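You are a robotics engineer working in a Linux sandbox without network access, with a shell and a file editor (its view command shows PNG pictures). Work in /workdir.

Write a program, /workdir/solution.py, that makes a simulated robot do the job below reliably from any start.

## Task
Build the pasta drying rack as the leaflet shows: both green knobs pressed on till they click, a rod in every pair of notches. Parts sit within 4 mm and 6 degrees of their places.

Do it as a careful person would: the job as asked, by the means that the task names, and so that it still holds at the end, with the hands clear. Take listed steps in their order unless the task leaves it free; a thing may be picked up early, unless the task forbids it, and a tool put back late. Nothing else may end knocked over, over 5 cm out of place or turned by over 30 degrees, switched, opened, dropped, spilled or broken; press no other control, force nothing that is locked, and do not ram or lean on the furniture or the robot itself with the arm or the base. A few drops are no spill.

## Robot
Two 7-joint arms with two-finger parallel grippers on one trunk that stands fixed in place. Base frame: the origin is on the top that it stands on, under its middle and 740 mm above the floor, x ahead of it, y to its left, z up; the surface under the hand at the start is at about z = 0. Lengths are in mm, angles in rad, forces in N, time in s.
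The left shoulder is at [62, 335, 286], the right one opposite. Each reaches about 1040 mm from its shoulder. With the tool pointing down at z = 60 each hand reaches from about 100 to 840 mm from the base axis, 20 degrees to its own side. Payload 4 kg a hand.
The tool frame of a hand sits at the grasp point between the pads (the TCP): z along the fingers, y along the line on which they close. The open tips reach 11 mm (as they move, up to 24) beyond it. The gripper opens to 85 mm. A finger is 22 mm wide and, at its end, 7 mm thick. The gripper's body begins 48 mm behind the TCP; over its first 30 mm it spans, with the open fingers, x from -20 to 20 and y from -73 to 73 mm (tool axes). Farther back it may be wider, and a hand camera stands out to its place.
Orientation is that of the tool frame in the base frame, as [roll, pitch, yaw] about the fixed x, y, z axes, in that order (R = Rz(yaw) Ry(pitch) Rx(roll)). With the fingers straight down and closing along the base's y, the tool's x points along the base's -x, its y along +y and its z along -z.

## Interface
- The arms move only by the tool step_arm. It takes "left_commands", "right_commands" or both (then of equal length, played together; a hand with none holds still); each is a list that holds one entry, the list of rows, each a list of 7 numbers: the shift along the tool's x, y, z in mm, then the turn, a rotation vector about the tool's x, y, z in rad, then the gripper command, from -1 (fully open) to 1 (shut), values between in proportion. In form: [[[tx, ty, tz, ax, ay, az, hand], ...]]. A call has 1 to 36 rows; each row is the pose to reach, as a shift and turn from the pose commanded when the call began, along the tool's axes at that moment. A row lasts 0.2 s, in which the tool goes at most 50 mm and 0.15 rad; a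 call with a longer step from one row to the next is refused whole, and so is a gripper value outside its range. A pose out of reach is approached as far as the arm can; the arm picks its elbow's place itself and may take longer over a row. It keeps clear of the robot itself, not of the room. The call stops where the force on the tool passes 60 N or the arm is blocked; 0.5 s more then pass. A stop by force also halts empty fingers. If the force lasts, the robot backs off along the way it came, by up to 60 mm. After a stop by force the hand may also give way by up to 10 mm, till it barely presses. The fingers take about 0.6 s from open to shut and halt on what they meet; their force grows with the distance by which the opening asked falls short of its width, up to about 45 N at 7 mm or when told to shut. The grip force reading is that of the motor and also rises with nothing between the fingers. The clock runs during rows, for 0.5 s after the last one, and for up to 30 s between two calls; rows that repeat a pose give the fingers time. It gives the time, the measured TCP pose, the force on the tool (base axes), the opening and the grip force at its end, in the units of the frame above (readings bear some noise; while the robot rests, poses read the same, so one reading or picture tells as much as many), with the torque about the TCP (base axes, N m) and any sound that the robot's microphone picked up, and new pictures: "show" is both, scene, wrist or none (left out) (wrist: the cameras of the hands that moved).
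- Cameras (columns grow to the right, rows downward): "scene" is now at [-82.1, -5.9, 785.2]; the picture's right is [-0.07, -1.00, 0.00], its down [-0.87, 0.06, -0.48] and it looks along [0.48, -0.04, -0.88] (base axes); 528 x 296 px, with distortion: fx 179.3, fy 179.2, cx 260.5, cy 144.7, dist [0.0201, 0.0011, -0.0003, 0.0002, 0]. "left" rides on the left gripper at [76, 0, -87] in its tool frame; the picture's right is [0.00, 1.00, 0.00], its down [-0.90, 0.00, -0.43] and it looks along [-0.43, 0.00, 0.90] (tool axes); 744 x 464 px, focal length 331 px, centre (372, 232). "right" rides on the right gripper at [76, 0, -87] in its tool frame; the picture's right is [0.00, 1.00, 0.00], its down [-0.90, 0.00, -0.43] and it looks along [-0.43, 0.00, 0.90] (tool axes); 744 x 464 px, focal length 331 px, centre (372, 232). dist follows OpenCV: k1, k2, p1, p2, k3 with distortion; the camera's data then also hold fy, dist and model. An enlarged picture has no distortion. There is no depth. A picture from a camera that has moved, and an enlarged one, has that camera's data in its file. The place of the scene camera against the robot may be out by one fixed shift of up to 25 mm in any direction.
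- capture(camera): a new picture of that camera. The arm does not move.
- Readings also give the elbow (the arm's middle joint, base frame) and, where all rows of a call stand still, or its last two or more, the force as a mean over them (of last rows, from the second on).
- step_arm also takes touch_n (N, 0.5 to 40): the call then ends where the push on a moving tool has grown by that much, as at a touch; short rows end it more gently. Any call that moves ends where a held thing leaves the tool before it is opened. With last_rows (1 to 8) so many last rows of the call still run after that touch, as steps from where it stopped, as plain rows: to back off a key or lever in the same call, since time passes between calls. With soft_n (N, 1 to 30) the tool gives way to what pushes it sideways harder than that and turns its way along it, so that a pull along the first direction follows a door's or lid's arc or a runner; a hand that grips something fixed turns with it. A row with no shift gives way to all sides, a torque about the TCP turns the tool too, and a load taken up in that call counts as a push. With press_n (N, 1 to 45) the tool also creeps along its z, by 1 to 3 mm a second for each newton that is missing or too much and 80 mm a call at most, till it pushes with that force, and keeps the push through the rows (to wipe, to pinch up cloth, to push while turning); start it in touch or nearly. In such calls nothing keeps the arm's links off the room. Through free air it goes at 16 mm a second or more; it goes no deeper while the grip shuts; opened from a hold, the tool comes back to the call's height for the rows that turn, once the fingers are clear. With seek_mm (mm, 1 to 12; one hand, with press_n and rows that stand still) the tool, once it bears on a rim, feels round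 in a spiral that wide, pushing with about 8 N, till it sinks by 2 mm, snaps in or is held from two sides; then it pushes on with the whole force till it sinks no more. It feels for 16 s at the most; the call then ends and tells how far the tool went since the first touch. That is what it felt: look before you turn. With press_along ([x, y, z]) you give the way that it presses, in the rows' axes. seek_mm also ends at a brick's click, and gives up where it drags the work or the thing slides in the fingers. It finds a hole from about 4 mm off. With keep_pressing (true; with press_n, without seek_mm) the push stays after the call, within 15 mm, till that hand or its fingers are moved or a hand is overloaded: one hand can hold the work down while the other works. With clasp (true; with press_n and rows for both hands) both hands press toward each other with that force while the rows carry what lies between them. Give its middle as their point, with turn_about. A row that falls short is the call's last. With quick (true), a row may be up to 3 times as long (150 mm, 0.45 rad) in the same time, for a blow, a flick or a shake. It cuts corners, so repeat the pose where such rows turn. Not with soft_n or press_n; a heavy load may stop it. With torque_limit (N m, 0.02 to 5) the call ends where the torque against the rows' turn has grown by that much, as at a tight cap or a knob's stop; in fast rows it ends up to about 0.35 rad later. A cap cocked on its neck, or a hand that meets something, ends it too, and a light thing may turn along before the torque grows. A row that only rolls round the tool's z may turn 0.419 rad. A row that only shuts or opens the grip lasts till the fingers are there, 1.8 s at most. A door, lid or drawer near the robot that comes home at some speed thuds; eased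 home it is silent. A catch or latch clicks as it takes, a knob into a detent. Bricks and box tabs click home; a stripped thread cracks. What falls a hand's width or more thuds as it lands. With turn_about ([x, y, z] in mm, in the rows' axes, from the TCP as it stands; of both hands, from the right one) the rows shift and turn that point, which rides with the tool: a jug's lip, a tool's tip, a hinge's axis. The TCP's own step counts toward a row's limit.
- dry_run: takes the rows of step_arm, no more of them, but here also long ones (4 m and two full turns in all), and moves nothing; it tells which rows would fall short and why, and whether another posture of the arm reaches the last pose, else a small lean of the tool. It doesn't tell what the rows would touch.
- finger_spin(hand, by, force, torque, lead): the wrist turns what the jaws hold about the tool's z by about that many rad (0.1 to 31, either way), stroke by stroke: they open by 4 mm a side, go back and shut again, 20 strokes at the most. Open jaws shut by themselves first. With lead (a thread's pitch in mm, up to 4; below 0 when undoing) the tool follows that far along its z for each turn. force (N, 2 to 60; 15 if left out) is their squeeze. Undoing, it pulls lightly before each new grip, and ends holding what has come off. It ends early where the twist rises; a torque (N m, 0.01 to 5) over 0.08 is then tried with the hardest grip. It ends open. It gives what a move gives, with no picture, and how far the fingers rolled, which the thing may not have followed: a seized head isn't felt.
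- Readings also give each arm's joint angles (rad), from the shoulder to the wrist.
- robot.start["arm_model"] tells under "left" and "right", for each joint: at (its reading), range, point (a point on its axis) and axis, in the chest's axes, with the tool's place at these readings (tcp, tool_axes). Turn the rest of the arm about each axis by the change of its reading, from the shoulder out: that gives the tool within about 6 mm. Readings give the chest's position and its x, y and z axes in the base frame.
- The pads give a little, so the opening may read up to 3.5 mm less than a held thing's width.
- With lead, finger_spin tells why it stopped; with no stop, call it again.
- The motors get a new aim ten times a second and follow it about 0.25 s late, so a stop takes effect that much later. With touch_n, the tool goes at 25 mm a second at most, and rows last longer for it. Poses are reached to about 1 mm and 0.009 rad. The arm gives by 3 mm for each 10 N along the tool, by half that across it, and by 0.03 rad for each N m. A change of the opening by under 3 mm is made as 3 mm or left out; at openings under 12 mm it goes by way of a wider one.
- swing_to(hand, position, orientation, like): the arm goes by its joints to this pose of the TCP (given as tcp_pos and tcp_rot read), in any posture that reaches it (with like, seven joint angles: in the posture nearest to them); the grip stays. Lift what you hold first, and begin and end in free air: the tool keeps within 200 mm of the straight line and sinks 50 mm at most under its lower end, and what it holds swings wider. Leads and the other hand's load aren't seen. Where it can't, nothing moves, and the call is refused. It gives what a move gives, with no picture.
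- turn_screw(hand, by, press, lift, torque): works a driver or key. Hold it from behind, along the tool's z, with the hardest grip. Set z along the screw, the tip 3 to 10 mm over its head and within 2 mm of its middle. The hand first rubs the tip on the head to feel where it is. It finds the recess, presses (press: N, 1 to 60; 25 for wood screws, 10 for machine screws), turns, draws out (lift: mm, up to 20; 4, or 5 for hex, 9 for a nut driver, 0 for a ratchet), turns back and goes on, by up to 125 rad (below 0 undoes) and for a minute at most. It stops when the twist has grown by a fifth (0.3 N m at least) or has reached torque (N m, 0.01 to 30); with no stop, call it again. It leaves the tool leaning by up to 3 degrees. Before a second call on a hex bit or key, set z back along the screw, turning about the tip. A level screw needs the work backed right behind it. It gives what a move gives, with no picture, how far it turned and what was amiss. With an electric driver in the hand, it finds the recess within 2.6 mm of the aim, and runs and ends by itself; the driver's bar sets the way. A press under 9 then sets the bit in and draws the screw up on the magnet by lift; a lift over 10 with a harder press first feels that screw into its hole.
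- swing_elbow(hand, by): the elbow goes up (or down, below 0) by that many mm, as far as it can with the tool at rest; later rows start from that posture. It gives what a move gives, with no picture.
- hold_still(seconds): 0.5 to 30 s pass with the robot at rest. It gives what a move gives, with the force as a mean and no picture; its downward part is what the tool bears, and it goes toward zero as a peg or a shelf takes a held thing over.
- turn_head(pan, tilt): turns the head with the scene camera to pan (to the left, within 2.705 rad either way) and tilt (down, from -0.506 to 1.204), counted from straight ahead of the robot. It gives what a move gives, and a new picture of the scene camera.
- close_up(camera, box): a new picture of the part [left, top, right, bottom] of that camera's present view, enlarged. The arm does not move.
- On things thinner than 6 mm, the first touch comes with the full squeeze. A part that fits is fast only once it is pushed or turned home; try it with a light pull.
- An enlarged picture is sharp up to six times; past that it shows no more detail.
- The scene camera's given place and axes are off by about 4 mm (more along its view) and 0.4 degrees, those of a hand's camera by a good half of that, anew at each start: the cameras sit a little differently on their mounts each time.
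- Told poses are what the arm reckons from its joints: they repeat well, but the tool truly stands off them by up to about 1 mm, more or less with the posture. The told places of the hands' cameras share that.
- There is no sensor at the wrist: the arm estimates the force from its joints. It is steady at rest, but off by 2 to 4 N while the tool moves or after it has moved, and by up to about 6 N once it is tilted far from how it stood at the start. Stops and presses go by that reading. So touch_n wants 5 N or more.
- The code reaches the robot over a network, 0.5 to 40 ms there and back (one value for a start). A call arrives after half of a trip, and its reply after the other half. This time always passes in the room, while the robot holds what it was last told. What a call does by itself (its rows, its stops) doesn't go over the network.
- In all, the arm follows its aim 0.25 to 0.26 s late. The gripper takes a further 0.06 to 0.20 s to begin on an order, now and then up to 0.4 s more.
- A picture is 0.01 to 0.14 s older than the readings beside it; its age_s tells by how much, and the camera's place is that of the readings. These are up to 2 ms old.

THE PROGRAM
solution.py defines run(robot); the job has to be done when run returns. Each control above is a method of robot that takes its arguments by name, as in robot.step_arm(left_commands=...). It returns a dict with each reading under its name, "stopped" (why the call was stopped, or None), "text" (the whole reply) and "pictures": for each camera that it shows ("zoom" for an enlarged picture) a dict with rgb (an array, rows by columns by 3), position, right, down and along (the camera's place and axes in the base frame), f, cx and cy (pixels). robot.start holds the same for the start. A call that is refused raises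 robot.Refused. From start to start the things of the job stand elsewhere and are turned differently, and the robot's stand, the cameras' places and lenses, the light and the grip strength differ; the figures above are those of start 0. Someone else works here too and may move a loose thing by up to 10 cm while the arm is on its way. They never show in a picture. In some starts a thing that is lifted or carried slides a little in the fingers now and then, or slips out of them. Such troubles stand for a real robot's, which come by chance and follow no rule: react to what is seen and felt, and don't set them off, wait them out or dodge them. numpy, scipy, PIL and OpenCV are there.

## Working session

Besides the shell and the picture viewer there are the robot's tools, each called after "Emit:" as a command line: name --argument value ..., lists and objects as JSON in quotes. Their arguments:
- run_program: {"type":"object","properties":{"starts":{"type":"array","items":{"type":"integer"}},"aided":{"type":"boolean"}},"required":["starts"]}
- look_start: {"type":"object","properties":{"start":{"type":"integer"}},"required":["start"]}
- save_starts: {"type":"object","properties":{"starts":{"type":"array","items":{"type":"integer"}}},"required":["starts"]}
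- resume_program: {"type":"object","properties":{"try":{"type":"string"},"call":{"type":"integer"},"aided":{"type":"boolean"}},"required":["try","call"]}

Start 0 reads:
time: 0.0
left_tcp_pos: [459.3, 21.2, 383.9]
left_tcp_rot: [-3.141, 0.0, 3.141]
left_force: [0.0, 0.0, 0.0]
left_moment: [0.0, 0.0, 0.0]
left_width: 85.2
left_grip_force: 0.1
left_joint angles: [0.457, 0.504, -0.398, 0.979, 0.19, 1.688, 2.356]
left_elbow: [243.1, 246.9, 655.1]
right_tcp_pos: [368.4, -275.4, 353.3]
right_tcp_rot: [-3.141, 0.002, -3.142]
right_force: [0.0, 0.0, 0.0]
right_moment: [0.0, 0.0, 0.0]
right_width: 85.2
right_grip_force: 0.1
right_joint angles: [2.026, -0.525, 1.236, 1.733, 0.496, 1.592, 2.314]
right_elbow: [160.0, -509.9, 652.9]
chest position: [-0.2, 0.1, 285.8]
chest axes: [[1.0, 0.0004, 0.0], [-0.0004, 1.0, 0.0], [0.0, 0.0, 1.0]]
head pan, tilt: [-0.075, 1.066]
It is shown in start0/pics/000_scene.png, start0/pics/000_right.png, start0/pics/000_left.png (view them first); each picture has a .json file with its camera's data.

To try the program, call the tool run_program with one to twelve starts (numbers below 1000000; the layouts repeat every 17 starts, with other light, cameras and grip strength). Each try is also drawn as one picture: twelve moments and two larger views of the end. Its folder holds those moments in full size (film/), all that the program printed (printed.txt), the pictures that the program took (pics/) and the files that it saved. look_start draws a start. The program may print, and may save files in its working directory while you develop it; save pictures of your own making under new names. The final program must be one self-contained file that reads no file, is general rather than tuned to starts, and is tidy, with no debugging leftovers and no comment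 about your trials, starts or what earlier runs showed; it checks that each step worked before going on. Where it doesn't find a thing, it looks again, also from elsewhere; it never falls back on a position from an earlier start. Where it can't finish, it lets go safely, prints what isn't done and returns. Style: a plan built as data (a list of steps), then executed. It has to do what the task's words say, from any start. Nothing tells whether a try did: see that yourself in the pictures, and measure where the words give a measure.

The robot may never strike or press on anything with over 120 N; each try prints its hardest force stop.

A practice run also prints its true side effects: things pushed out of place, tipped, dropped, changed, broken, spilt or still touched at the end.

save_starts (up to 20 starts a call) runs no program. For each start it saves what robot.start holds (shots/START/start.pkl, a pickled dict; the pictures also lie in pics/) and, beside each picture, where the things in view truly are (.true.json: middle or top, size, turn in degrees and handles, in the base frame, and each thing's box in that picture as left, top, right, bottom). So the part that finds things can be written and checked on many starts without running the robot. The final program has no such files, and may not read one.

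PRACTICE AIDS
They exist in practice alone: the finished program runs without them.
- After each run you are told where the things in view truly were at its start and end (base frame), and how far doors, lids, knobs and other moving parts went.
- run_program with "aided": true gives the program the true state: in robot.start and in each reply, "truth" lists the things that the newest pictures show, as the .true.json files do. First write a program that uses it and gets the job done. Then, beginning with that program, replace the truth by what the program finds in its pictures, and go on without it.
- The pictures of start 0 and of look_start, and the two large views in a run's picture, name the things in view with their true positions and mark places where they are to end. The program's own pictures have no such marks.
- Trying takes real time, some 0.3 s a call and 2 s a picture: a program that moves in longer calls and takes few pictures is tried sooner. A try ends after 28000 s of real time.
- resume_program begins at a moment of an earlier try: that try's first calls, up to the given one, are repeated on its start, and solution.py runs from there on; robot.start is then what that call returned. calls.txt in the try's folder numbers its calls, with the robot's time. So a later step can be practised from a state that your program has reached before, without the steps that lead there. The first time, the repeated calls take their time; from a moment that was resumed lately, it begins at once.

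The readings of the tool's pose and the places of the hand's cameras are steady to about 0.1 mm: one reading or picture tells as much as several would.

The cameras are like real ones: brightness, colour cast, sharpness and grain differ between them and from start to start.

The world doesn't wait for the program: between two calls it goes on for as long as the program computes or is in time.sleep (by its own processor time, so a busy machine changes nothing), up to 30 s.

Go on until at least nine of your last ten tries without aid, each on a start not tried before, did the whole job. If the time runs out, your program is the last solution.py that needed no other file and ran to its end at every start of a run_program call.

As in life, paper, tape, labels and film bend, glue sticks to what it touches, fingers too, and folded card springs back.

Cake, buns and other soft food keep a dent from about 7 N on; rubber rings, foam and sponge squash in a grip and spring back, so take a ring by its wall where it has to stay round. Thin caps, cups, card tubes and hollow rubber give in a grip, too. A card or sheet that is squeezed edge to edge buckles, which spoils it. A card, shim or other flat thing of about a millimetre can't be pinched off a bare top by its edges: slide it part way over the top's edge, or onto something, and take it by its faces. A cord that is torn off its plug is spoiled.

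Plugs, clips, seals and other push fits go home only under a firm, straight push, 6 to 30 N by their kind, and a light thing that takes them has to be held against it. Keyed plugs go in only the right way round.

```bash
cd /workdir; ls -laR . | head -50; nproc; free -g; python3 -c "import cv2, scipy, numpy; print(cv2.__version__, scipy.__version__, numpy.__version__)"
```

```text
.:
total 16
drwxr-xr-x  4 agent agent 4096 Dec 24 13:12 .
drwxr-xr-x 22 root  root  4096 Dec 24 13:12 ..
drwxr-xr-x  2 agent agent 4096 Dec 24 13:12 pics
drwxr-xr-x  3 agent agent 4096 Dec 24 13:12 start0

./pics:
total 8
drwxr-xr-x 2 agent agent 4096 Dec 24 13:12 .
drwxr-xr-x 4 agent agent 4096 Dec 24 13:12 ..

./start0:
total 12
drwxr-xr-x 3 agent agent 4096 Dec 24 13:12 .
drwxr-xr-x 4 agent agent 4096 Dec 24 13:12 ..
drwxr-xr-x 2 agent agent 4096 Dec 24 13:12 pics

./start0/pics:
total 1236
drwxr-xr-x 2 agent agent   4096 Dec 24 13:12 .
drwxr-xr-x 3 agent agent   4096 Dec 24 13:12 ..
-rw-r--r-- 1 agent agent    191 Jan  1  1970 000_left.json
-rw-r--r-- 1 agent agent 514610 Jan  1  1970 000_left.png
-rw-r--r-- 1 agent agent    192 Jan  1  1970 000_right.json
-rw-r--r-- 1 agent agent 478760 Jan  1  1970 000_right.png
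-rw-r--r-- 1 agent agent    272 Jan  1  1970 000_scene.json
-rw-r--r-- 1 agent agent 249698 Jan  1  1970 000_scene.png
2
               total        used        free      shared  buff/cache   available
Mem:               3           0           3           0           0           3
Swap:              0           0           0
4.12.0 1.16.1 2.3.5
```

View /workdir/start0/pics/000_scene.png

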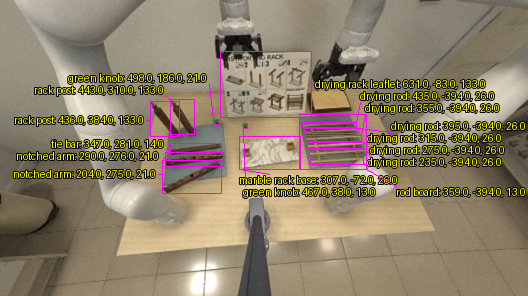

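View /workdir/start0/pics/000_right.png

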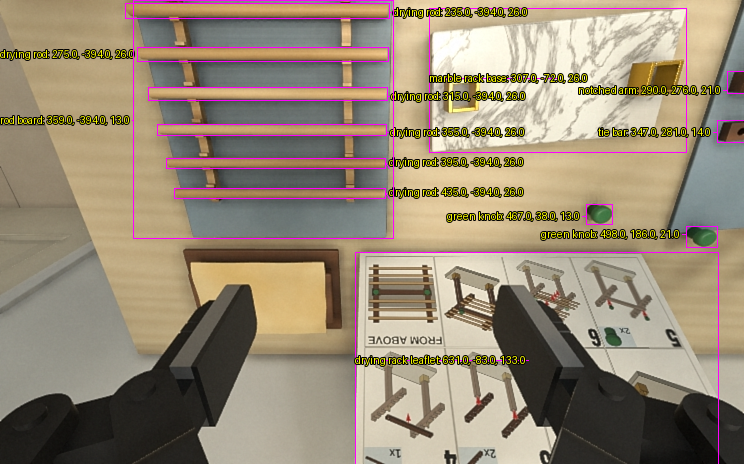

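View /workdir/start0/pics/000_left.png

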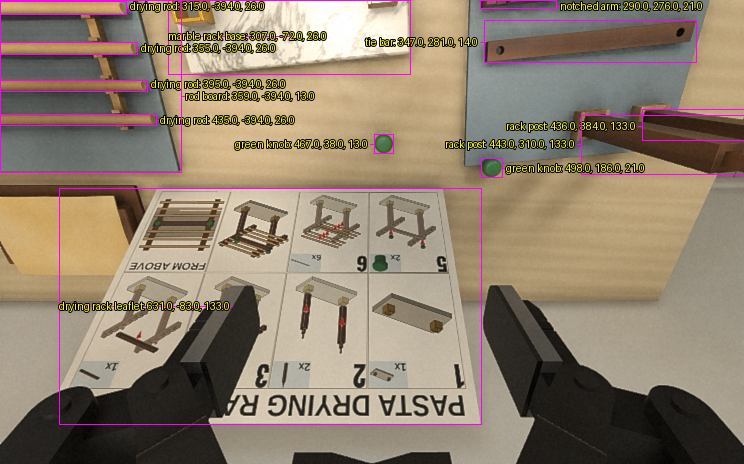

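Emit:
save_starts --starts '[0,1,2,3,4,5,6,7,8,9,10,11,12,13,14,15,16]'

```text
shots/0: start.pkl, pics/000_scene.true.json, pics/000_right.true.json, pics/000_left.true.json
shots/1: start.pkl, pics/000_scene.true.json, pics/000_right.true.json, pics/000_left.true.json
shots/2: start.pkl, pics/000_scene.true.json, pics/000_right.true.json, pics/000_left.true.json
shots/3: start.pkl, pics/000_scene.true.json, pics/000_right.true.json, pics/000_left.true.json
shots/4: start.pkl, pics/000_scene.true.json, pics/000_right.true.json, pics/000_left.true.json
shots/5: start.pkl, pics/000_scene.true.json, pics/000_right.true.json, pics/000_left.true.json
shots/6: start.pkl, pics/000_scene.true.json, pics/000_right.true.json, pics/000_left.true.json
shots/7: start.pkl, pics/000_scene.true.json, pics/000_right.true.json, pics/000_left.true.json
shots/8: start.pkl, pics/000_scene.true.json, pics/000_right.true.json, pics/000_left.true.json
shots/9: start.pkl, pics/000_scene.true.json, pics/000_right.true.json, pics/000_left.true.json
shots/10: start.pkl, pics/000_scene.true.json, pics/000_right.true.json, pics/000_left.true.json
shots/11: start.pkl, pics/000_scene.true.json, pics/000_right.true.json, pics/000_left.true.json
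shots/12: start.pkl, pics/000_scene.true.json, pics/000_right.true.json, pics/000_left.true.json
shots/13: start.pkl, pics/000_scene.true.json, pics/000_right.true.json, pics/000_left.true.json
shots/14: start.pkl, pics/000_scene.true.json, pics/000_right.true.json, pics/000_left.true.json
shots/15: start.pkl, pics/000_scene.true.json, pics/000_right.true.json, pics/000_left.true.json
shots/16: start.pkl, pics/000_scene.true.json, pics/000_right.true.json, pics/000_left.true.json
```

```bash
cd /workdir; cat start0/pics/*.json; ls -R shots | head -40
```

```text
{"position": [383.2, 20.9, 471.4], "right": [-0.0021, 1.0, 0.0007], "down": [0.9021, 0.0016, 0.4315], "along": [0.4315, 0.0015, -0.9021], "f": 330.8, "cx": 372.0, "cy": 232.0, "age_s": 0.026}{"position": [292.3, -275.5, 440.3], "right": [-0.0019, 1.0, -0.0002], "down": [0.9014, 0.0018, 0.433], "along": [0.433, 0.0006, -0.9014], "f": 330.8, "cx": 372.0, "cy": 232.0, "age_s": 0.046}{"position": [-82.1, -5.9, 785.2], "right": [-0.074, -0.9973, 0.0], "down": [-0.8729, 0.0648, -0.4836], "along": [0.4822, -0.0358, -0.8753], "f": 179.3, "cx": 260.5, "cy": 144.7, "fy": 179.2, "dist": [0.0201, 0.0011, -0.0003, 0.0002, 0], "model": "radial", "age_s": 0.028}shots:
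0
1
10
11
12
13
14
15
16
2
3
4
5
6
7
8
9

shots/0:
pics
start.pkl

shots/0/pics:
000_left.json
000_left.png
000_left.true.json
000_right.json
000_right.png
000_right.true.json
000_scene.json
000_scene.png
000_scene.true.json

shots/1:
pics
start.pkl

shots/1/pics:
000_left.json
```

```bash
cd /workdir; cat shots/0/pics/000_scene.true.json; echo; python3 -c "
import pickle
d=pickle.load(open('shots/0/start.pkl','rb'))
for k,v in d.items():
    if k=='pictures':
        for c,p in v.items(): print(c,{a:(b if a!='rgb' else b.shape) for a,b in p.items()})
    else: print(k,repr(v))
"
```

```text
{"time_s": 0.0, "things": [{"name": "marble rack base", "centre": [307.0, -72.0, 26.0], "size": [270.0, 130.0, 52.0], "yaw": -85.0, "tilt": 0, "foot_top_z": [0.0, 52.0], "box": [239, 136, 300, 169]}, {"name": "rack post", "centre": [436.0, 384.0, 133.0], "size": [24.0, 24.0, 249.0], "yaw": -85.0, "tilt": 0, "foot_top_z": [8.0, 257.0], "box": [150, 101, 179, 136]}, {"name": "notched arm", "centre": [204.0, 275.0, 21.0], "size": [22.0, 256.0, 26.0], "yaw": -154.0, "tilt": 0, "foot_top_z": [8.0, 34.0], "box": [162, 160, 221, 193]}, {"name": "rack post", "centre": [443.0, 310.0, 133.0], "size": [24.0, 24.0, 249.0], "yaw": -85.0, "tilt": 0, "foot_top_z": [8.0, 257.0], "box": [170, 99, 194, 134]}, {"name": "notched arm", "centre": [290.0, 276.0, 21.0], "size": [22.0, 256.0, 26.0], "yaw": 5.0, "tilt": 0, "foot_top_z": [8.0, 34.0], "box": [165, 152, 223, 166]}, {"name": "tie bar", "centre": [347.0, 281.0, 14.0], "size": [240.0, 22.0, 12.0], "yaw": -85.0, "tilt": 0, "foot_top_z": [8.0, 20.0], "box": [170, 143, 221, 155]}, {"name": "drying rod", "centre": [235.0, -394.0, 26.0], "size": [12.0, 12.0, 270.0], "yaw": 180.0, "tilt": 90, "foot_top_z": [19.0, 33.0], "box": [310, 157, 363, 164]}, {"name":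 "drying rod", "centre": [275.0, -394.0, 26.0], "size": [12.0, 12.0, 270.0], "yaw": 180.0, "tilt": 90, "foot_top_z": [19.0, 33.0], "box": [309, 149, 366, 155]}, {"name": "drying rod", "centre": [315.0, -394.0, 26.0], "size": [12.0, 12.0, 270.0], "yaw": 180.0, "tilt": 90, "foot_top_z": [19.0, 33.0], "box": [307, 142, 363, 148]}, {"name": "drying rod", "centre": [355.0, -394.0, 26.0], "size": [12.0, 12.0, 270.0], "yaw": 180.0, "tilt": 90, "foot_top_z": [19.0, 33.0], "box": [305, 135, 361, 141]}, {"name": "drying rod", "centre": [395.0, -394.0, 26.0], "size": [12.0, 12.0, 270.0], "yaw": 180.0, "tilt": 90, "foot_top_z": [19.0, 33.0], "box": [304, 128, 358, 133]}, {"name": "drying rod", "centre": [435.0, -394.0, 26.0], "size": [12.0, 12.0, 270.0], "yaw": 180.0, "tilt": 90, "foot_top_z": [19.0, 33.0], "box": [302, 122, 356, 127]}, {"name": "green knob", "centre": [467.0, 38.0, 13.0], "size": [25.0, 25.0, 26.0], "yaw": 34.0, "tilt": 0, "foot_top_z": [0.0, 26.0], "box": [243, 123, 247, 128]}, {"name": "green knob", "centre": [498.0, 186.0, 21.0], "size": [25.0, 25.0, 26.0], "yaw": 74.0, "tilt": 0, "foot_top_z": [8.0, 34.0], "box": [213, 119, 219, 124]}, {"name": "drying rack leaflet", "centre": [631.0, -83.0, 133.0], "size": [420.0, 193.0, 265.0], "yaw": -90.0, "tilt": 0, "foot_top_z": [0.0, 265.0], "box": [220, 51, 311, 117]}, {"name": "rod board", "centre": [359.0, -394.0, 13.0], "size": [280.0, 300.0, 26.0], "yaw": -90.0, "tilt": 0, "foot_top_z": [0.0, 26.0], "box": [299, 114, 366, 169]}]}
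stopped None
text 'time: 0.0\nleft_tcp_pos: [459.3, 21.2, 383.9]\nleft_tcp_rot: [-3.141, 0.0, 3.141]\nleft_force: [0.0, 0.0, 0.0]\nleft_moment: [0.0, 0.0, 0.0]\nleft_width: 85.2\nleft_grip_force: 0.1\nleft_joint angles: [0.457, 0.504, -0.398, 0.979, 0.19, 1.688, 2.356]\nleft_elbow: [243.1, 246.9, 655.1]\nright_tcp_pos: [368.4, -275.4, 353.3]\nright_tcp_rot: [-3.141, 0.002, -3.142]\nright_force: [0.0, 0.0, 0.0]\nright_moment: [0.0, 0.0, 0.0]\nright_width: 85.2\nright_grip_force: 0.1\nright_joint angles: [2.026, -0.525, 1.236, 1.733, 0.496, 1.592, 2.314]\nright_elbow: [160.0, -509.9, 652.9]\nchest position: [-0.2, 0.1, 285.8]\nchest axes: [[1.0, 0.0004, 0.0], [-0.0004, 1.0, 0.0], [0.0, 0.0, 1.0]]\nhead pan, tilt: [-0.075, 1.066]'
time 0.0
left_tcp_pos [459.3, 21.2, 383.9]
left_tcp_rot [-3.141, 0.0, 3.141]
left_force [0.0, 0.0, 0.0]
left_moment [0.0, 0.0, 0.0]
left_width 85.2
left_grip_force 0.1
left_joint angles [0.457, 0.504, -0.398, 0.979, 0.19, 1.688, 2.356]
left_elbow [243.1, 246.9, 655.1]
right_tcp_pos [368.4, -275.4, 353.3]
right_tcp_rot [-3.141, 0.002, -3.142]
right_force [0.0, 0.0, 0.0]
right_moment [0.0, 0.0, 0.0]
right_width 85.2
right_grip_force 0.1
right_joint angles [2.026, -0.525, 1.236, 1.733, 0.496, 1.592, 2.314]
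right_elbow [160.0, -509.9, 652.9]
chest position [-0.2, 0.1, 285.8]
chest axes [[1.0, 0.0004, 0.0], [-0.0004, 1.0, 0.0], [0.0, 0.0, 1.0]]
head pan, tilt [-0.075, 1.066]
scene {'position': array([-82.1,  -5.9, 785.2]), 'right': array([-0.074 , -0.9973,  0.    ]), 'down': array([-0.8729,  0.0648, -0.4836]), 'along': array([ 0.4822, -0.0358, -0.8753]), 'f': 179.3, 'cx': 260.5, 'cy': 144.7, 'fy': 179.2, 'dist': array([ 0.0201,  0.0011, -0.0003,  0.0002,  0.    ]), 'model': 'radial', 'age_s': 0.028, 'rgb': (296, 528, 3)}
right {'position': array([ 292.3, -275.5,  440.3]), 'right': array([-1.9e-03,  1.0e+00, -2.0e-04]), 'down': array([0.9014, 0.0018, 0.433 ]), 'along': array([ 4.330e-01,  6.000e-04, -9.014e-01]), 'f': 330.8, 'cx': 372.0, 'cy': 232.0, 'age_s': 0.046, 'rgb': (464, 744, 3)}
left {'position': array([383.2,  20.9, 471.4]), 'right': array([-2.1e-03,  1.0e+00,  7.0e-04]), 'down': array([0.9021, 0.0016, 0.4315]), 'along': array([ 0.4315,  0.0015, -0.9021]), 'f': 330.8, 'cx': 372.0, 'cy': 232.0, 'age_s': 0.026, 'rgb': (464, 744, 3)}
arm_model {'left': {'at': [0.4564, 0.5051, -0.39706, 0.9793, 0.18954, 1.68843, 2.35585], 'range': [[-3.05433, 3.05433], [-2.19911, 2.19911], [-3.05433, 3.05433], [0.03491, 2.53073], [-3.05433, 3.05433], [-2.04204, 2.04204], [-3.05433, 3.05433]], 'point': [[60.0, 330.0, -128.3], [62.4, 334.8, 0.0], [156.5, 295.7, 184.2], [243.4, 246.5, 369.5], [385.2, 95.8, 395.2], [459.4, 21.2, 407.6], [459.3, 21.1, 240.1]], 'axis': [[0.0, 0.0, -1.0], [0.4408, 0.8976, 0.0], [0.4343, -0.2133, 0.8752], [0.7103, 0.6786, -0.1871], [0.702, -0.7024, 0.1175], [0.7073, 0.7069, 0.0001], [0.0002, -0.0001, -1.0]], 'slides': [False, False, False, False, False, False, False], 'tcp': [459.4, 21.1, 98.1], 'tool_axes': [[-1.0, -0.0001, -0.0002], [-0.0001, 1.0, -0.0001], [0.0002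, -0.0001, -1.0]]}, 'right': {'at': [2.02685, -0.52534, 1.23604, 1.73346, 0.4955, 1.59244, 2.31518], 'range': [[-3.05433, 3.05433], [-2.19911, 2.19911], [-3.05433, 3.05433], [0.03491, 2.53073], [-3.05433, 3.05433], [-2.04204, 2.04204], [-3.05433, 3.05433]], 'point': [[60.0, -330.0, -128.3], [64.8, -327.6, 0.0], [117.0, -419.5, 182.0], [159.3, -510.5, 367.1], [296.3, -353.5, 374.8], [368.0, -275.5, 377.1], [368.2, -275.5, 209.7]], 'axis': [[0.0, 0.0, 1.0], [-0.8978, -0.4405, 0.0], [-0.2209, 0.4502, -0.8651], [-0.6549, 0.5888, 0.4737], [-0.6774, -0.7353, -0.0224], [-0.7355, 0.6776, -0.0019], [-0.002, 0.0007, 1.0]], 'slides': [False, False, False, False, False, False, False], 'tcp': [368.4, -275.6, 67.6], 'tool_axes': [[-1.0, 0.0001, -0.002], [0.0001, 1.0, -0.0007], [0.002, -0.0007, -1.0]]}}
```

```bash
cd /workdir; python3 -c "
from PIL import Image
ims=[Image.open(f'shots/{i}/pics/000_scene.png') for i in range(17)]
W=Image.new('RGB',(528*3,296*3))
for i in range(9): W.paste(ims[i],(528*(i%3),296*(i//3)))
W.save('pics/m1.png')
W=Image.new('RGB',(528*3,296*3))
for i in range(8): W.paste(ims[i+9],(528*(i%3),296*(i//3)))
W.save('pics/m2.png')
"
```

```text
(no output)
```

View /workdir/pics/m1.png

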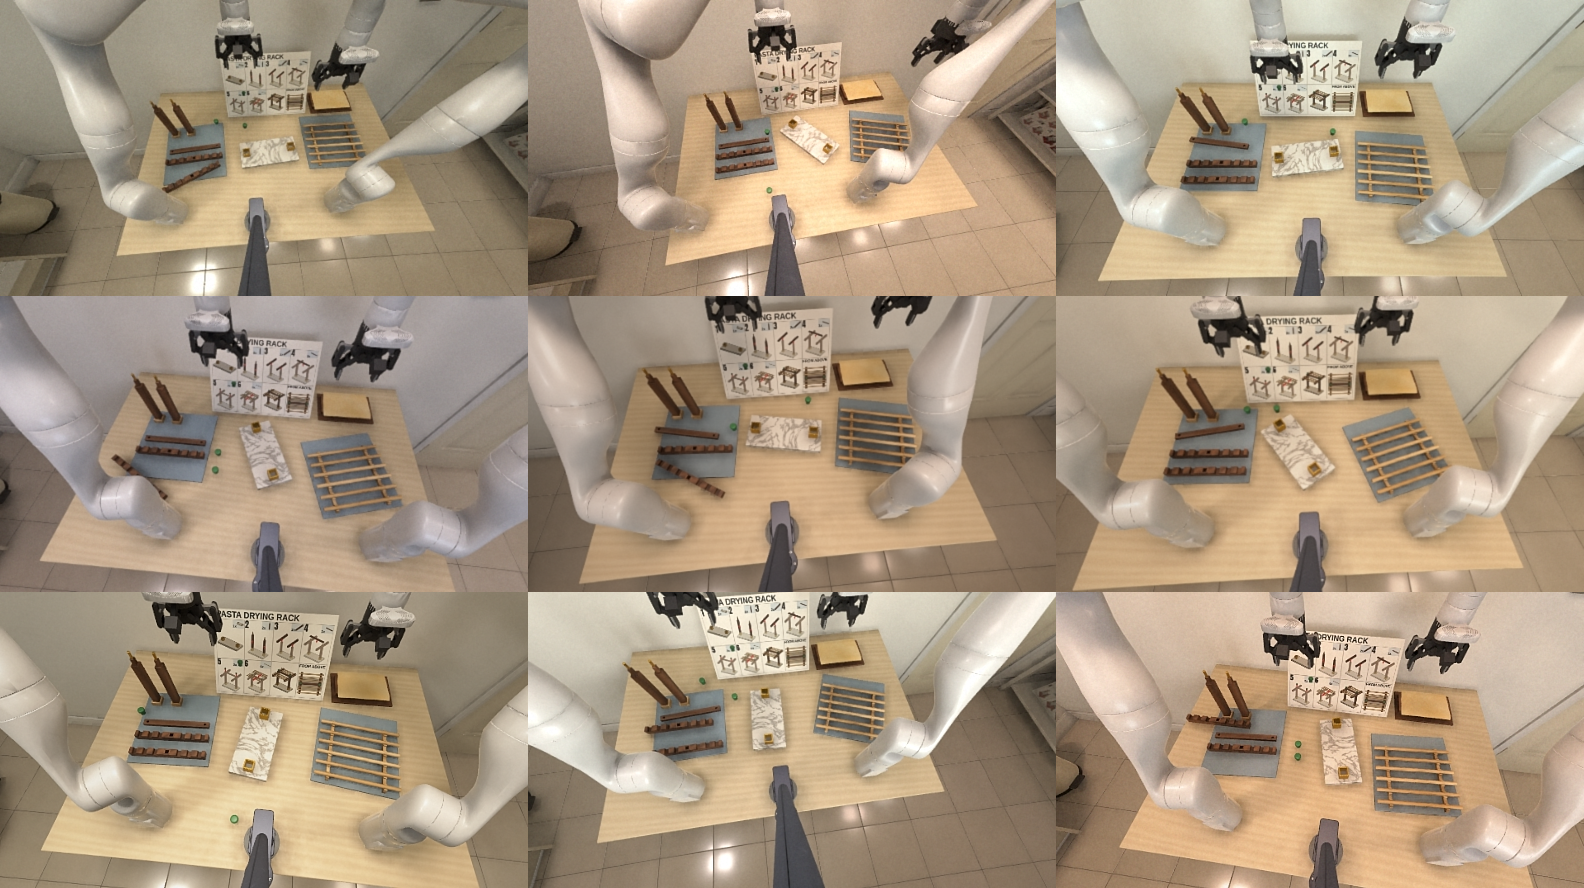

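View /workdir/pics/m2.png

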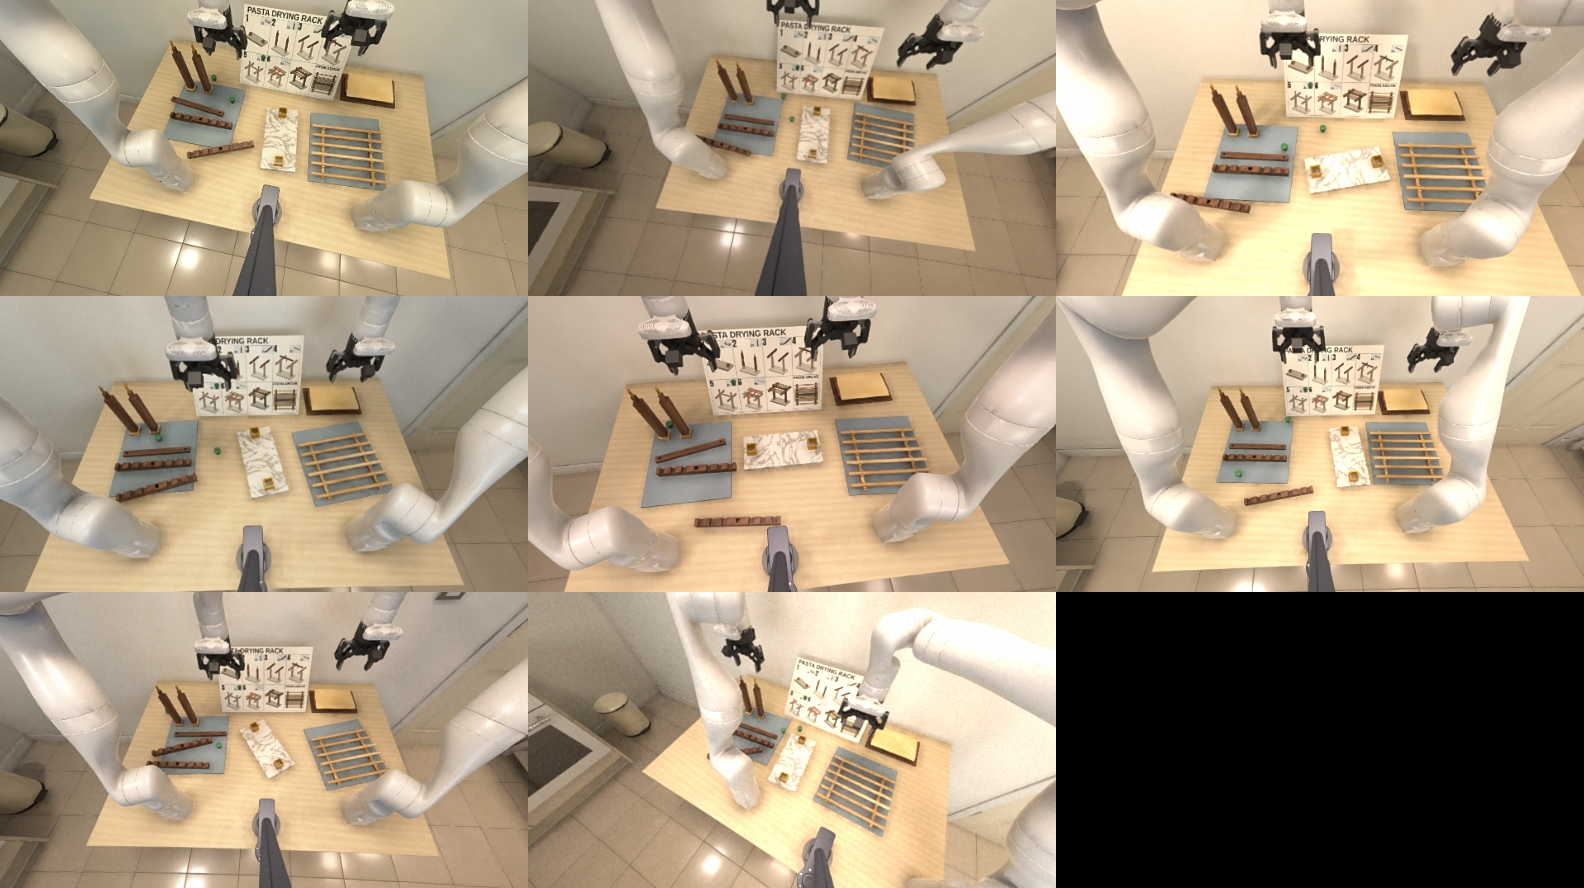

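```bash
cd /workdir; python3 -c "
import json,pickle
for i in range(17):
    T={}
    for c in ['scene','left','right']:
        for t in json.load(open(f'shots/{i}/pics/000_{c}.true.json'))['things']:
            T[(t['name'],tuple(t['centre']))]=t
    d=pickle.load(open(f'shots/{i}/start.pkl','rb'))
    print('==',i,d['left_tcp_pos'],d['left_tcp_rot'],d['right_tcp_pos'],d['head pan, tilt'],d['chest position'], d['pictures']['scene']['f'],d['pictures']['left']['f'],d['pictures']['right']['f'])
    rods=0
    for k,t in sorted(T.items()):
        if t['name']=='drying rod':
            rods+=1
            if rods>1: continue
        print('  ',t['name'],t['centre'],t['size'],t['yaw'],t['tilt'],t['foot_top_z'])
    print('   rods',rods)
"
```

```text
== 0 [459.3, 21.2, 383.9] [-3.141, 0.0, 3.141] [368.4, -275.4, 353.3] [-0.075, 1.066] [-0.2, 0.1, 285.8] 179.3 330.8 330.8
   drying rack leaflet [631.0, -83.0, 133.0] [420.0, 193.0, 265.0] -90.0 0 [0.0, 265.0]
   drying rod [235.0, -394.0, 26.0] [12.0, 12.0, 270.0] 180.0 90 [19.0, 33.0]
   green knob [467.0, 38.0, 13.0] [25.0, 25.0, 26.0] 34.0 0 [0.0, 26.0]
   green knob [498.0, 186.0, 21.0] [25.0, 25.0, 26.0] 74.0 0 [8.0, 34.0]
   marble rack base [307.0, -72.0, 26.0] [270.0, 130.0, 52.0] -85.0 0 [0.0, 52.0]
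   notched arm [204.0, 275.0, 21.0] [22.0, 256.0, 26.0] -154.0 0 [8.0, 34.0]
   notched arm [290.0, 276.0, 21.0] [22.0, 256.0, 26.0] 5.0 0 [8.0, 34.0]
   rack post [436.0, 384.0, 133.0] [24.0, 24.0, 249.0] -85.0 0 [8.0, 257.0]
   rack post [443.0, 310.0, 133.0] [24.0, 24.0, 249.0] -85.0 0 [8.0, 257.0]
   rod board [359.0, -394.0, 13.0] [280.0, 300.0, 26.0] -90.0 0 [0.0, 26.0]
   tie bar [347.0, 281.0, 14.0] [240.0, 22.0, 12.0] -85.0 0 [8.0, 20.0]
   rods 6
== 1 [456.7, -51.5, 383.9] [-3.141, 0.0, 3.141] [424.7, -620.8, 320.9] [-0.159, 1.072] [0.0, -0.0, 285.6] 182.3 330.8 330.8
   drying rod [183.0, -491.0, 26.0] [12.0, 12.0, 270.0] 163.0 90 [19.0, 33.0]Traceback (most recent call last):
  File "<string>", line 15, in <module>
    print('  ',t['name'],t['centre'],t['size'],t['yaw'],t['tilt'],t['foot_top_z'])
                                     ~^^^^^^^^
KeyError: 'size'
```

```bash
cd /workdir; python3 -c "
import json,pickle
for i in range(17):
    T={}
    for c in ['scene','left','right']:
        for t in json.load(open(f'shots/{i}/pics/000_{c}.true.json'))['things']:
            T[(t['name'],tuple(t.get('centre',t.get('top',[]))))]=t
    d=pickle.load(open(f'shots/{i}/start.pkl','rb'))
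    print('==',i,d['left_tcp_pos'],d['right_tcp_pos'],d['head pan, tilt'], d['pictures']['scene']['f'],d['pictures']['left']['f'],d['pictures']['right']['f'])
    rods=0;s=''
    for k,t in sorted(T.items()):
        if 'size' not in t: print('    ??',t); continue
        if t['name']=='drying rod':
            rods+=1
            continue
        s+=f\" | {t['name'].split()[-1]} {[int(v) for v in t['centre']]} y{t['yaw']:.0f}\"+(f\" T{t['tilt']}\" if t['tilt'] else '')
    print(s,'rods',rods)
"
```

```text
== 0 [459.3, 21.2, 383.9] [368.4, -275.4, 353.3] [-0.075, 1.066] 179.3 330.8 330.8
 | leaflet [631, -83, 133] y-90 | knob [467, 38, 13] y34 | knob [498, 186, 21] y74 | base [307, -72, 26] y-85 | arm [204, 275, 21] y-154 | arm [290, 276, 21] y5 | post [436, 384, 133] y-85 | post [443, 310, 133] y-85 | board [359, -394, 13] y-90 | bar [347, 281, 14] y-85 rods 6
== 1 [456.7, -51.5, 383.9] [424.7, -620.8, 320.9] [-0.159, 1.072] 182.3 330.8 330.8
    ?? {'name': 'fresh pasta sheet', 'centre': [605.0, -540.0, 28.0], 'corners': [[539.0, -445.0, 26.0], [539.0, -635.0, 27.0], [669.0, -632.0, 27.0], [669.0, -448.0, 27.0]], 'top_z': 29.0, 'own_corners': [[539.0, -445.0, 26.0], [539.0, -635.0, 27.0], [669.0, -632.0, 27.0], [669.0, -448.0, 27.0]], 'lies_open': 1.0, 'box': [358, 234, 507, 315]}
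 | knob [122, 36, 13] y58 | knob [410, 13, 21] y5 | base [345, -185, 26] y-141 | arm [248, 127, 21] y1 | arm [313, 128, 21] y1 | post [467, 224, 133] y-89 | post [468, 149, 133] y-89 | board [301, -528, 13] y-107 | bar [370, 129, 14] y-89 rods 6
== 2 [449.8, 98.0, 293.2] [393.8, -237.7, 367.0] [-0.009, 1.033] 220.5 330.8 330.8
 | leaflet [630, 20, 133] y-90 | knob [442, -87, 13] y-157 | knob [489, 284, 21] y164 | base [323, 21, 26] y-83 | arm [228, 338, 21] y0 | arm [293, 338, 21] y0 | post [448, 357, 133] y-90 | post [448, 432, 133] y-90 | board [292, -309, 13] y-95 | bar [389, 373, 14] y-98 rods 6
== 3 [428.7, 166.2, 360.2] [417.2, -193.0, 354.0] [0.089, 1.026] 227.4 330.8 330.8
 | leaflet [630, 70, 133] y-90 | knob [257, 211, 13] y85 | knob [330, 214, 13] y172 | base [347, 41, 26] y-158 | arm [204, 473, 20] y-30 T6 | arm [310, 392, 21] y0 | post [465, 411, 133] y-90 | post [465, 486, 133] y-90 | board [302, -274, 13] y-75 | bar [367, 391, 14] y-90 rods 6
== 4 [537.7, 77.4, 319.7] [505.1, -369.1, 326.6] [-0.098, 1.089] 237.4 330.8 330.8
    ?? {'name': 'fresh pasta sheet', 'centre': [605.0, -390.0, 28.0], 'corners': [[539.0, -294.0, 26.0], [539.0, -485.0, 27.0], [669.0, -481.0, 27.0], [669.0, -297.0, 27.0]], 'top_z': 29.0, 'own_corners': [[539.0, -294.0, 26.0], [539.0, -485.0, 27.0], [669.0, -481.0, 27.0], [669.0, -297.0, 27.0]], 'lies_open': 1.0, 'box': [277, 176, 437, 270]}
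 | leaflet [626, -25, 133] y-90 | knob [384, 152, 21] y63 | knob [485, -141, 13] y0 | base [345, -35, 26] y-101 | arm [199, 294, 20] y149 T6 | arm [304, 284, 21] y-4 | post [460, 294, 133] y-94 | post [465, 369, 133] y-94 | bar [380, 326, 14] y77 rods 6
== 5 [429.8, 162.4, 339.3] [500.6, -214.0, 304.9] [-0.042, 1.049] 250.0 330.8 330.8
    ?? {'name': 'fresh pasta sheet', 'centre': [605.0, -340.0, 28.0], 'corners': [[539.0, -244.0, 26.0], [539.0, -435.0, 27.0], [669.0, -431.0, 27.0], [669.0, -247.0, 27.0]], 'top_z': 29.0, 'own_corners': [[539.0, -244.0, 26.0], [539.0, -435.0, 27.0], [669.0, -431.0, 27.0], [669.0, -247.0, 27.0]], 'lies_open': 1.0, 'box': [174, 183, 344, 282]}
 | knob [485, 223, 21] y39 | knob [492, 114, 13] y168 | base [313, 39, 26] y-146 | arm [240, 333, 21] y-2 | arm [305, 332, 21] y-2 | board [605, -340, 14] y-90 | post [461, 348, 133] y-92 | post [463, 423, 133] y-92 | bar [400, 348, 14] y98 rods 6
== 6 [411.3, 204.9, 366.8] [488.1, -239.4, 288.4] [0.098, 1.059] 247.4 330.8 330.8
    ?? {'name': 'fresh pasta sheet', 'centre': [605.0, -340.0, 28.0], 'corners': [[539.0, -244.0, 26.0], [539.0, -435.0, 27.0], [669.0, -431.0, 27.0], [669.0, -247.0, 27.0]], 'top_z': 29.0, 'own_corners': [[539.0, -244.0, 26.0], [539.0, -435.0, 27.0], [669.0, -431.0, 27.0], [669.0, -247.0, 27.0]], 'lies_open': 1.0, 'box': [199, 198, 369, 295]}
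 | knob [56, 87, 13] y-38 | knob [409, 487, 21] y111 | base [326, 45, 26] y171 | arm [249, 343, 21] y2 | arm [314, 345, 21] y2 | board [605, -340, 14] y-90 | post [466, 445, 133] y-88 | post [468, 370, 133] y-88 | bar [371, 347, 14] y-88 rods 6
== 7 [423.8, 176.5, 378.3] [484.0, -247.4, 281.2] [-0.141, 1.189] 205.0 330.8 330.8
    ?? {'name': 'fresh pasta sheet', 'centre': [605.0, -340.0, 28.0], 'corners': [[539.0, -245.0, 26.0], [539.0, -435.0, 27.0], [669.0, -432.0, 27.0], [669.0, -248.0, 27.0]], 'top_z': 29.0, 'own_corners': [[539.0, -245.0, 26.0], [539.0, -435.0, 27.0], [669.0, -432.0, 27.0], [669.0, -248.0, 27.0]], 'lies_open': 1.0, 'box': [198, 205, 374, 304]}
 | knob [425, 156, 13] y136 | knob [525, 294, 13] y41 | base [306, 28, 26] y178 | arm [208, 340, 21] y2 | arm [310, 377, 21] y1 | board [605, -340, 14] y-90 | post [425, 441, 133] y-88 | post [428, 366, 133] y-88 | bar [367, 339, 14] y95 rods 6
== 8 [433.4, 154.8, 338.4] [494.3, -226.2, 312.2] [0.143, 1.026] 231.5 330.8 330.8
    ?? {'name': 'fresh pasta sheet', 'centre': [605.0, -340.0, 28.0], 'corners': [[539.0, -244.0, 26.0], [539.0, -435.0, 27.0], [669.0, -431.0, 27.0], [669.0, -247.0, 27.0]], 'top_z': 29.0, 'own_corners': [[539.0, -244.0, 26.0], [539.0, -435.0, 27.0], [669.0, -431.0, 27.0], [669.0, -247.0, 27.0]], 'lies_open': 1.0, 'box': [195, 189, 356, 283]}
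 | knob [297, 141, 13] y90 | knob [349, 149, 13] y68 | base [351, -9, 26] y12 | arm [297, 352, 21] y5 | arm [405, 483, 21] y0 | board [605, -340, 14] y-90 | post [444, 459, 133] y-85 | post [450, 384, 133] y-85 | bar [354, 357, 14] y-85 rods 6
== 9 [404.6, 218.3, 292.2] [441.1, -128.1, 336.6] [0.208, 1.152] 212.1 330.8 330.8
 | leaflet [622, 14, 133] y-92 | knob [424, 232, 21] y-174 | knob [530, 346, 13] y-54 | base [290, 1, 26] y-175 | arm [193, 216, 20] y22 T7 | arm [300, 330, 21] y0 | board [350, 330, 13] y-90 | post [455, 350, 133] y-90 | post [455, 425, 133] y-90 | bar [367, 371, 14] y-98 rods 6
== 10 [456.5, 54.0, 383.8] [415.7, -350.3, 308.0] [0.12, 1.201] 181.8 330.8 330.8
    ?? {'name': 'fresh pasta sheet', 'centre': [555.0, -440.0, 28.0], 'corners': [[489.0, -344.0, 26.0], [490.0, -535.0, 27.0], [619.0, -531.0, 27.0], [619.0, -347.0, 27.0]], 'top_z': 29.0, 'own_corners': [[489.0, -344.0, 26.0], [490.0, -535.0, 27.0], [619.0, -531.0, 27.0], [619.0, -347.0, 27.0]], 'lies_open': 1.0, 'box': [220, 211, 378, 300]}
 | knob [331, 35, 13] y-92 | knob [455, 92, 12] y-127 T82 | base [269, -74, 26] y179 | arm [159, 324, 21] y170 | arm [247, 237, 21] y-2 | post [403, 251, 133] y-92 | post [405, 326, 133] y-92 | board [300, -383, 13] y-96 | bar [304, 235, 14] y-92 rods 6
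== 11 [451.9, 83.7, 339.6] [449.4, -392.5, 323.8] [0.023, 1.021] 250.7 330.8 330.8
    ?? {'name': 'fresh pasta sheet', 'centre': [605.0, -440.0, 28.0], 'corners': [[539.0, -344.0, 26.0], [540.0, -535.0, 27.0], [669.0, -531.0, 27.0], [669.0, -347.0, 27.0]], 'top_z': 29.0, 'own_corners': [[539.0, -344.0, 26.0], [540.0, -535.0, 27.0], [669.0, -531.0, 27.0], [669.0, -347.0, 27.0]], 'lies_open': 1.0, 'box': [257, 220, 409, 305]}
 | knob [385, 134, 21] y-81 | knob [474, -2, 13] y-78 | base [305, -83, 26] y-79 | arm [180, 353, 13] y-8 | arm [292, 239, 21] y-2 | post [448, 254, 133] y-92 | post [451, 329, 133] y-92 | board [322, -405, 13] y-90 | bar [349, 237, 14] y-92 rods 6
== 12 [361.9, 102.7, 348.1] [458.6, -292.5, 275.4] [-0.024, 1.025] 234.6 330.8 330.8
    ?? {'name': 'fresh pasta sheet', 'centre': [605.0, -340.0, 28.0], 'corners': [[539.0, -244.0, 26.0], [539.0, -435.0, 27.0], [669.0, -431.0, 27.0], [669.0, -247.0, 27.0]], 'top_z': 29.0, 'own_corners': [[539.0, -244.0, 26.0], [539.0, -435.0, 27.0], [669.0, -431.0, 27.0], [669.0, -247.0, 27.0]], 'lies_open': 1.0, 'box': [246, 228, 417, 322]}
 | knob [362, 132, 13] y18 | knob [419, 357, 21] y169 | base [323, -30, 26] y-168 | arm [222, 319, 21] y-164 | arm [307, 351, 21] y3 | board [605, -340, 14] y-90 | post [456, 455, 133] y-87 | post [460, 380, 133] y-87 | bar [364, 354, 14] y-87 rods 6
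== 13 [429.0, 166.7, 340.7] [422.4, -181.6, 357.2] [-0.108, 1.037] 247.8 330.8 330.8
 | leaflet [623, -5, 133] y-92 | knob [499, 362, 21] y-117 | knob [515, 429, 13] y164 | base [351, -40, 26] y-90 | arm [120, 116, 13] y175 | arm [304, 249, 21] y178 | board [350, 280, 13] y-90 | post [455, 300, 133] y-90 | post [455, 375, 133] y-90 | bar [383, 277, 14] y-78 rods 6
== 14 [458.2, 39.7, 380.5] [521.0, -395.7, 280.0] [-0.024, 1.038] 207.0 330.8 330.8
    ?? {'name': 'fresh pasta sheet', 'centre': [605.0, -440.0, 28.0], 'corners': [[539.0, -344.0, 26.0], [540.0, -535.0, 27.0], [669.0, -531.0, 27.0], [669.0, -347.0, 27.0]], 'top_z': 29.0, 'own_corners': [[539.0, -344.0, 26.0], [540.0, -535.0, 27.0], [669.0, -531.0, 27.0], [669.0, -347.0, 27.0]], 'lies_open': 1.0, 'box': [240, 172, 423, 280]}
 | knob [240, 302, 21] y76 | knob [500, 121, 21] y30 | base [316, -139, 26] y4 | arm [152, 137, 13] y10 | arm [308, 247, 21] y-3 | board [605, -440, 14] y-90 | post [464, 260, 133] y-93 | post [468, 334, 133] y-93 | bar [366, 244, 14] y-93 rods 6
== 15 [432.8, 154.6, 320.0] [464.6, -282.0, 339.7] [0.024, 1.031] 193.0 330.8 330.8
    ?? {'name': 'fresh pasta sheet', 'centre': [605.0, -340.0, 28.0], 'corners': [[539.0, -244.0, 26.0], [539.0, -435.0, 27.0], [669.0, -431.0, 27.0], [669.0, -247.0, 27.0]], 'top_z': 29.0, 'own_corners': [[539.0, -244.0, 26.0], [539.0, -435.0, 27.0], [669.0, -431.0, 27.0], [669.0, -247.0, 27.0]], 'lies_open': 1.0, 'box': [253, 203, 401, 289]}
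 | leaflet [623, 20, 133] y-89 | knob [319, 214, 21] y-1 | base [322, 5, 26] y31 | arm [223, 373, 21] y180 | arm [310, 374, 21] y17 | board [605, -340, 14] y-90 | post [443, 424, 133] y-88 | post [445, 349, 133] y-88 | bar [383, 312, 14] y-88 rods 6
== 16 [406.2, 506.2, 359.5] [373.5, 46.4, 288.8] [0.499, 0.944] 191.6 330.8 330.8
 | knob [419, 367, 21] y97 | knob [473, 301, 13] y125 | base [294, 245, 26] y-175 | arm [194, 503, 21] y36 T6 | arm [301, 492, 21] y5 | board [351, 496, 13] y-85 | post [447, 600, 133] y-85 | post [454, 526, 133] y-85 | board [319, -49, 13] y-90 | bar [358, 497, 14] y-85 rods 6
```

```bash
mkdir -p /workdir/dev; cd /workdir; cat > dev/base.py <<'EOF'
import numpy as np, cv2, json, pickle, os, sys
from scipy.spatial.transform import Rotation as Rot
def rotz(a): return Rot.from_euler('z',a).as_matrix()
DOWN=np.diag([-1.,1,-1])
def down(yaw=0,pitch=0): return rotz(yaw)@Rot.from_euler('y',pitch).as_matrix()@DOWN
class Bot:
    def __init__(s,robot):
        s.r=robot; s.last=dict(robot.start); s.grip={'left':-1,'right':-1}; s.n=0
    def pose(s,h): return np.array(s.last[h+'_tcp_pos'],float),Rot.from_euler('xyz',s.last[h+'_tcp_rot']).as_matrix()
    def upd(s,r):
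        s.last.update(r); return r
    def move(s,h,p,R=None,g=None,step=40,**kw):
        p0,R0=s.pose(h)
        if R is None: R=R0
        if g is not None: s.grip[h]=g
        t=R0.T@(np.array(p,float)-p0); a=Rot.from_matrix(R0.T@R).as_rotvec()
        n=int(max(1,np.ceil(np.linalg.norm(t)/step),np.ceil(np.linalg.norm(a)/.13)))
        rows=[[*map(float,t*k/n),*map(float,a*k/n),float(s.grip[h])] for k in range(1,n+1)]
        r=s.upd(s.r.step_arm(**{h+'_commands':[rows]},**kw))
        if r['stopped']: print('stopped',r['stopped'])
        return r
    def save(s,r,name):
        for c,p in r['pictures'].items():
            cv2.imwrite(f'{name}_{c}.png',p['rgb'][:,:,::-1])
            pickle.dump(p,open(f'{name}_{c}.pkl','wb'))
EOF
cat dev/base.py > solution.py; cat >> solution.py <<'EOF'
def run(robot):
    b=Bot(robot)
    print(os.getcwd(), sys.version)
    print([m for m in dir(robot) if not m.startswith('_')])
    r=b.move('right',[368,-400,353]); print(r['text'])
    r=b.move('left',[400,-83,300],down(0,-0.55),show='wrist'); print(r['text']); b.save(r,'leaf')
    for i,(u,v) in enumerate([(0,0),(248,0),(496,0),(0,155),(248,155),(496,155)]):
        r=robot.close_up(camera='left',box=[u,v,u+248,v+155]); b.save(r,f'leafz{i}')
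    print(r['text'], {k:v for k,v in r['pictures']['zoom'].items() if k!='rgb'}, r['pictures']['zoom']['rgb'].shape)
    b.move('left',[330,150,380],down())
    r=robot.close_up(camera='scene',box=[210,45,320,120]); b.save(r,'leafs')
    for i,box in enumerate([[215,55,270,90],[260,55,315,90],[215,85,270,120],[260,85,315,120]]):
        r=robot.close_up(camera='scene',box=box); b.save(r,f'leafs{i}')
    r=b.move('left',[300,-72,200],down(),show='wrist'); b.save(r,'base')
    r=b.move('left',[250,275,300],down())
    r=b.move('left',[250,275,170],down(),show='wrist'); b.save(r,'arms')
    r=b.move('left',[330,345,360],down(),show='wrist'); b.save(r,'posts')
    r=b.move('left',[250,345,200],down(0,-0.8),show='wrist'); b.save(r,'posts2')
    r=b.move('right',[330,-394,180],down(),show='wrist'); b.save(r,'rods')
EOF
```

```text
(no output)
```

Emit:
run_program --starts '[0]' --aided true

```text
start 0: the program ran to its end; ended at 18 s after 20 calls; force stops 0; side effects: none; picture: runs/002_start0/film.png
truly, at the start (base frame, mm): marble rack base middle [307.0, -72.0, 26.0], turned -85.0 degrees; rack post middle [436.0, 384.0, 133.0], turned -85.0 degrees; notched arm middle [204.0, 275.0, 21.0], turned -154.0 degrees; rack post middle [443.0, 310.0, 133.0], turned -85.0 degrees; notched arm middle [290.0, 276.0, 21.0], turned 5.0 degrees; tie bar middle [347.0, 281.0, 14.0], turned -85.0 degrees; drying rod middle [235.0, -394.0, 26.0], turned 180.0 degrees; drying rod middle [275.0, -394.0, 26.0], turned 180.0 degrees; drying rod middle [315.0, -394.0, 26.0], turned 180.0 degrees; drying rod middle [355.0, -394.0, 26.0], turned 180.0 degrees; drying rod middle [395.0, -394.0, 26.0], turned 180.0 degrees; drying rod middle [435.0,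 -394.0, 26.0], turned 180.0 degrees; green knob middle [467.0, 38.0, 13.0], turned 34.0 degrees; green knob middle [498.0, 186.0, 21.0], turned 74.0 degrees; drying rack leaflet middle [631.0, -83.0, 133.0], turned -90.0 degrees; rod board middle [359.0, -394.0, 13.0], turned -90.0 degrees
truly, at the end (base frame, mm): marble rack base middle [307.0, -72.0, 26.0], turned -85.0 degrees; rack post middle [436.0, 384.0, 133.0], turned -85.0 degrees; notched arm middle [204.0, 275.0, 21.0], turned -154.0 degrees; rack post middle [443.0, 310.0, 133.0], turned -85.0 degrees; notched arm middle [290.0, 276.0, 21.0], turned 5.0 degrees; tie bar middle [347.0, 281.0, 14.0], turned -85.0 degrees; drying rod middle [235.0, -394.0, 26.0], turned 180.0 degrees; drying rod middle [275.0, -394.0, 26.0], turned 180.0 degrees; drying rod middle [315.0, -394.0, 26.0], turned 180.0 degrees; drying rod middle [355.0, -394.0, 26.0], turned 180.0 degrees; drying rod middle [395.0, -394.0, 26.0], turned 180.0 degrees; drying rod middle [435.0, -394.0, 26.0], turned 180.0 degrees; green knob middle [467.0, 38.0, 13.0], turned 34.0 degrees; green knob middle [498.0, 186.0, 21.0], turned 74.0 degrees; rod board middle [359.0, -394.0, 13.0], turned -90.0 degrees; post board middle [340.0, 280.0, 13.0], turned -85.0 degrees
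/workdir/runs/002_start0 3.13.15 (main, Aug  5 2026, 12:25:43) [GCC 15.3.0]
['Refused', 'start']
time: 1.5
left_tcp_pos: [459.2, 21.1, 384.0]
left_tcp_rot: [-3.141, 0.0, 3.141]
left_force: [-0.1, 0.0, -0.1]
left_moment: [0.01, -0.01, 0.05]
left_width: 85.2
left_grip_force: 0.0
left_joint angles: [0.456, 0.504, -0.398, 0.979, 0.19, 1.688, 2.356]
left_elbow: [243.1, 246.9, 655.1]
right_tcp_pos: [368.0, -400.4, 353.2]
right_tcp_rot: [3.14, 0.002, -3.142]
right_force: [1.3, 1.6, -0.5]
right_moment: [-0.23, 0.25, -0.03]
right_width: 85.2
right_grip_force: 0.0
right_joint angles: [1.772, -0.703, 1.131, 1.726, 0.634, 1.723, 2.501]
right_elbow: [122.1, -591.0, 609.8]
right joints allow a turn about the tool's z of: [6.283, -0.873]
chest position: [-0.2, 0.1, 285.8]
chest axes: [[1.0, -0.0001, 0.0], [0.0001, 1.0, 0.0], [0.0, 0.0, 1.0]]
head pan, tilt: [-0.075, 1.066]
time: 3.0
left_tcp_pos: [400.5, -82.8, 299.5]
left_tcp_rot: [3.138, 0.55, -3.138]
left_force: [1.4, 1.8, 1.7]
left_moment: [-0.39, 0.33, -0.2]
left_width: 85.2
left_grip_force: 0.1
left_joint angles: [0.97, 0.403, -0.276, 1.543, 0.705, 1.114, 1.63]
left_elbow: [156.9, 198.1, 674.1]
right_tcp_pos: [368.0, -400.2, 353.2]
right_tcp_rot: [-3.14, 0.0, -3.142]
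right_force: [1.3, 1.4, -0.8]
right_moment: [-0.22, 0.24, -0.01]
right_width: 85.2
right_grip_force: 0.2
right_joint angles: [1.773, -0.702, 1.133, 1.726, 0.634, 1.724, 2.501]
right_elbow: [123.0, -590.0, 611.1]
left joints allow a turn about the tool's z of: [1.571, -5.585]
chest position: [-0.2, 0.1, 285.8]
chest axes: [[1.0, 0.0, 0.0], [0.0, 1.0, 0.0], [0.0, 0.0, 1.0]]
head pan, tilt: [-0.075, 1.066]
2.99 times; it has an f, cx and cy of its own {'position': array([289.6, -83.9, 334.6]), 'right': array([-0.0038,  1.    ,  0.0022]), 'down': array([5.442e-01, 2.000e-04, 8.389e-01]), 'along': array([ 0.8389,  0.0044, -0.5442]), 'f': 990.3, 'cx': -369.6, 'cy': 230.5, 'age_s': 0.028} (464, 744, 3)
```

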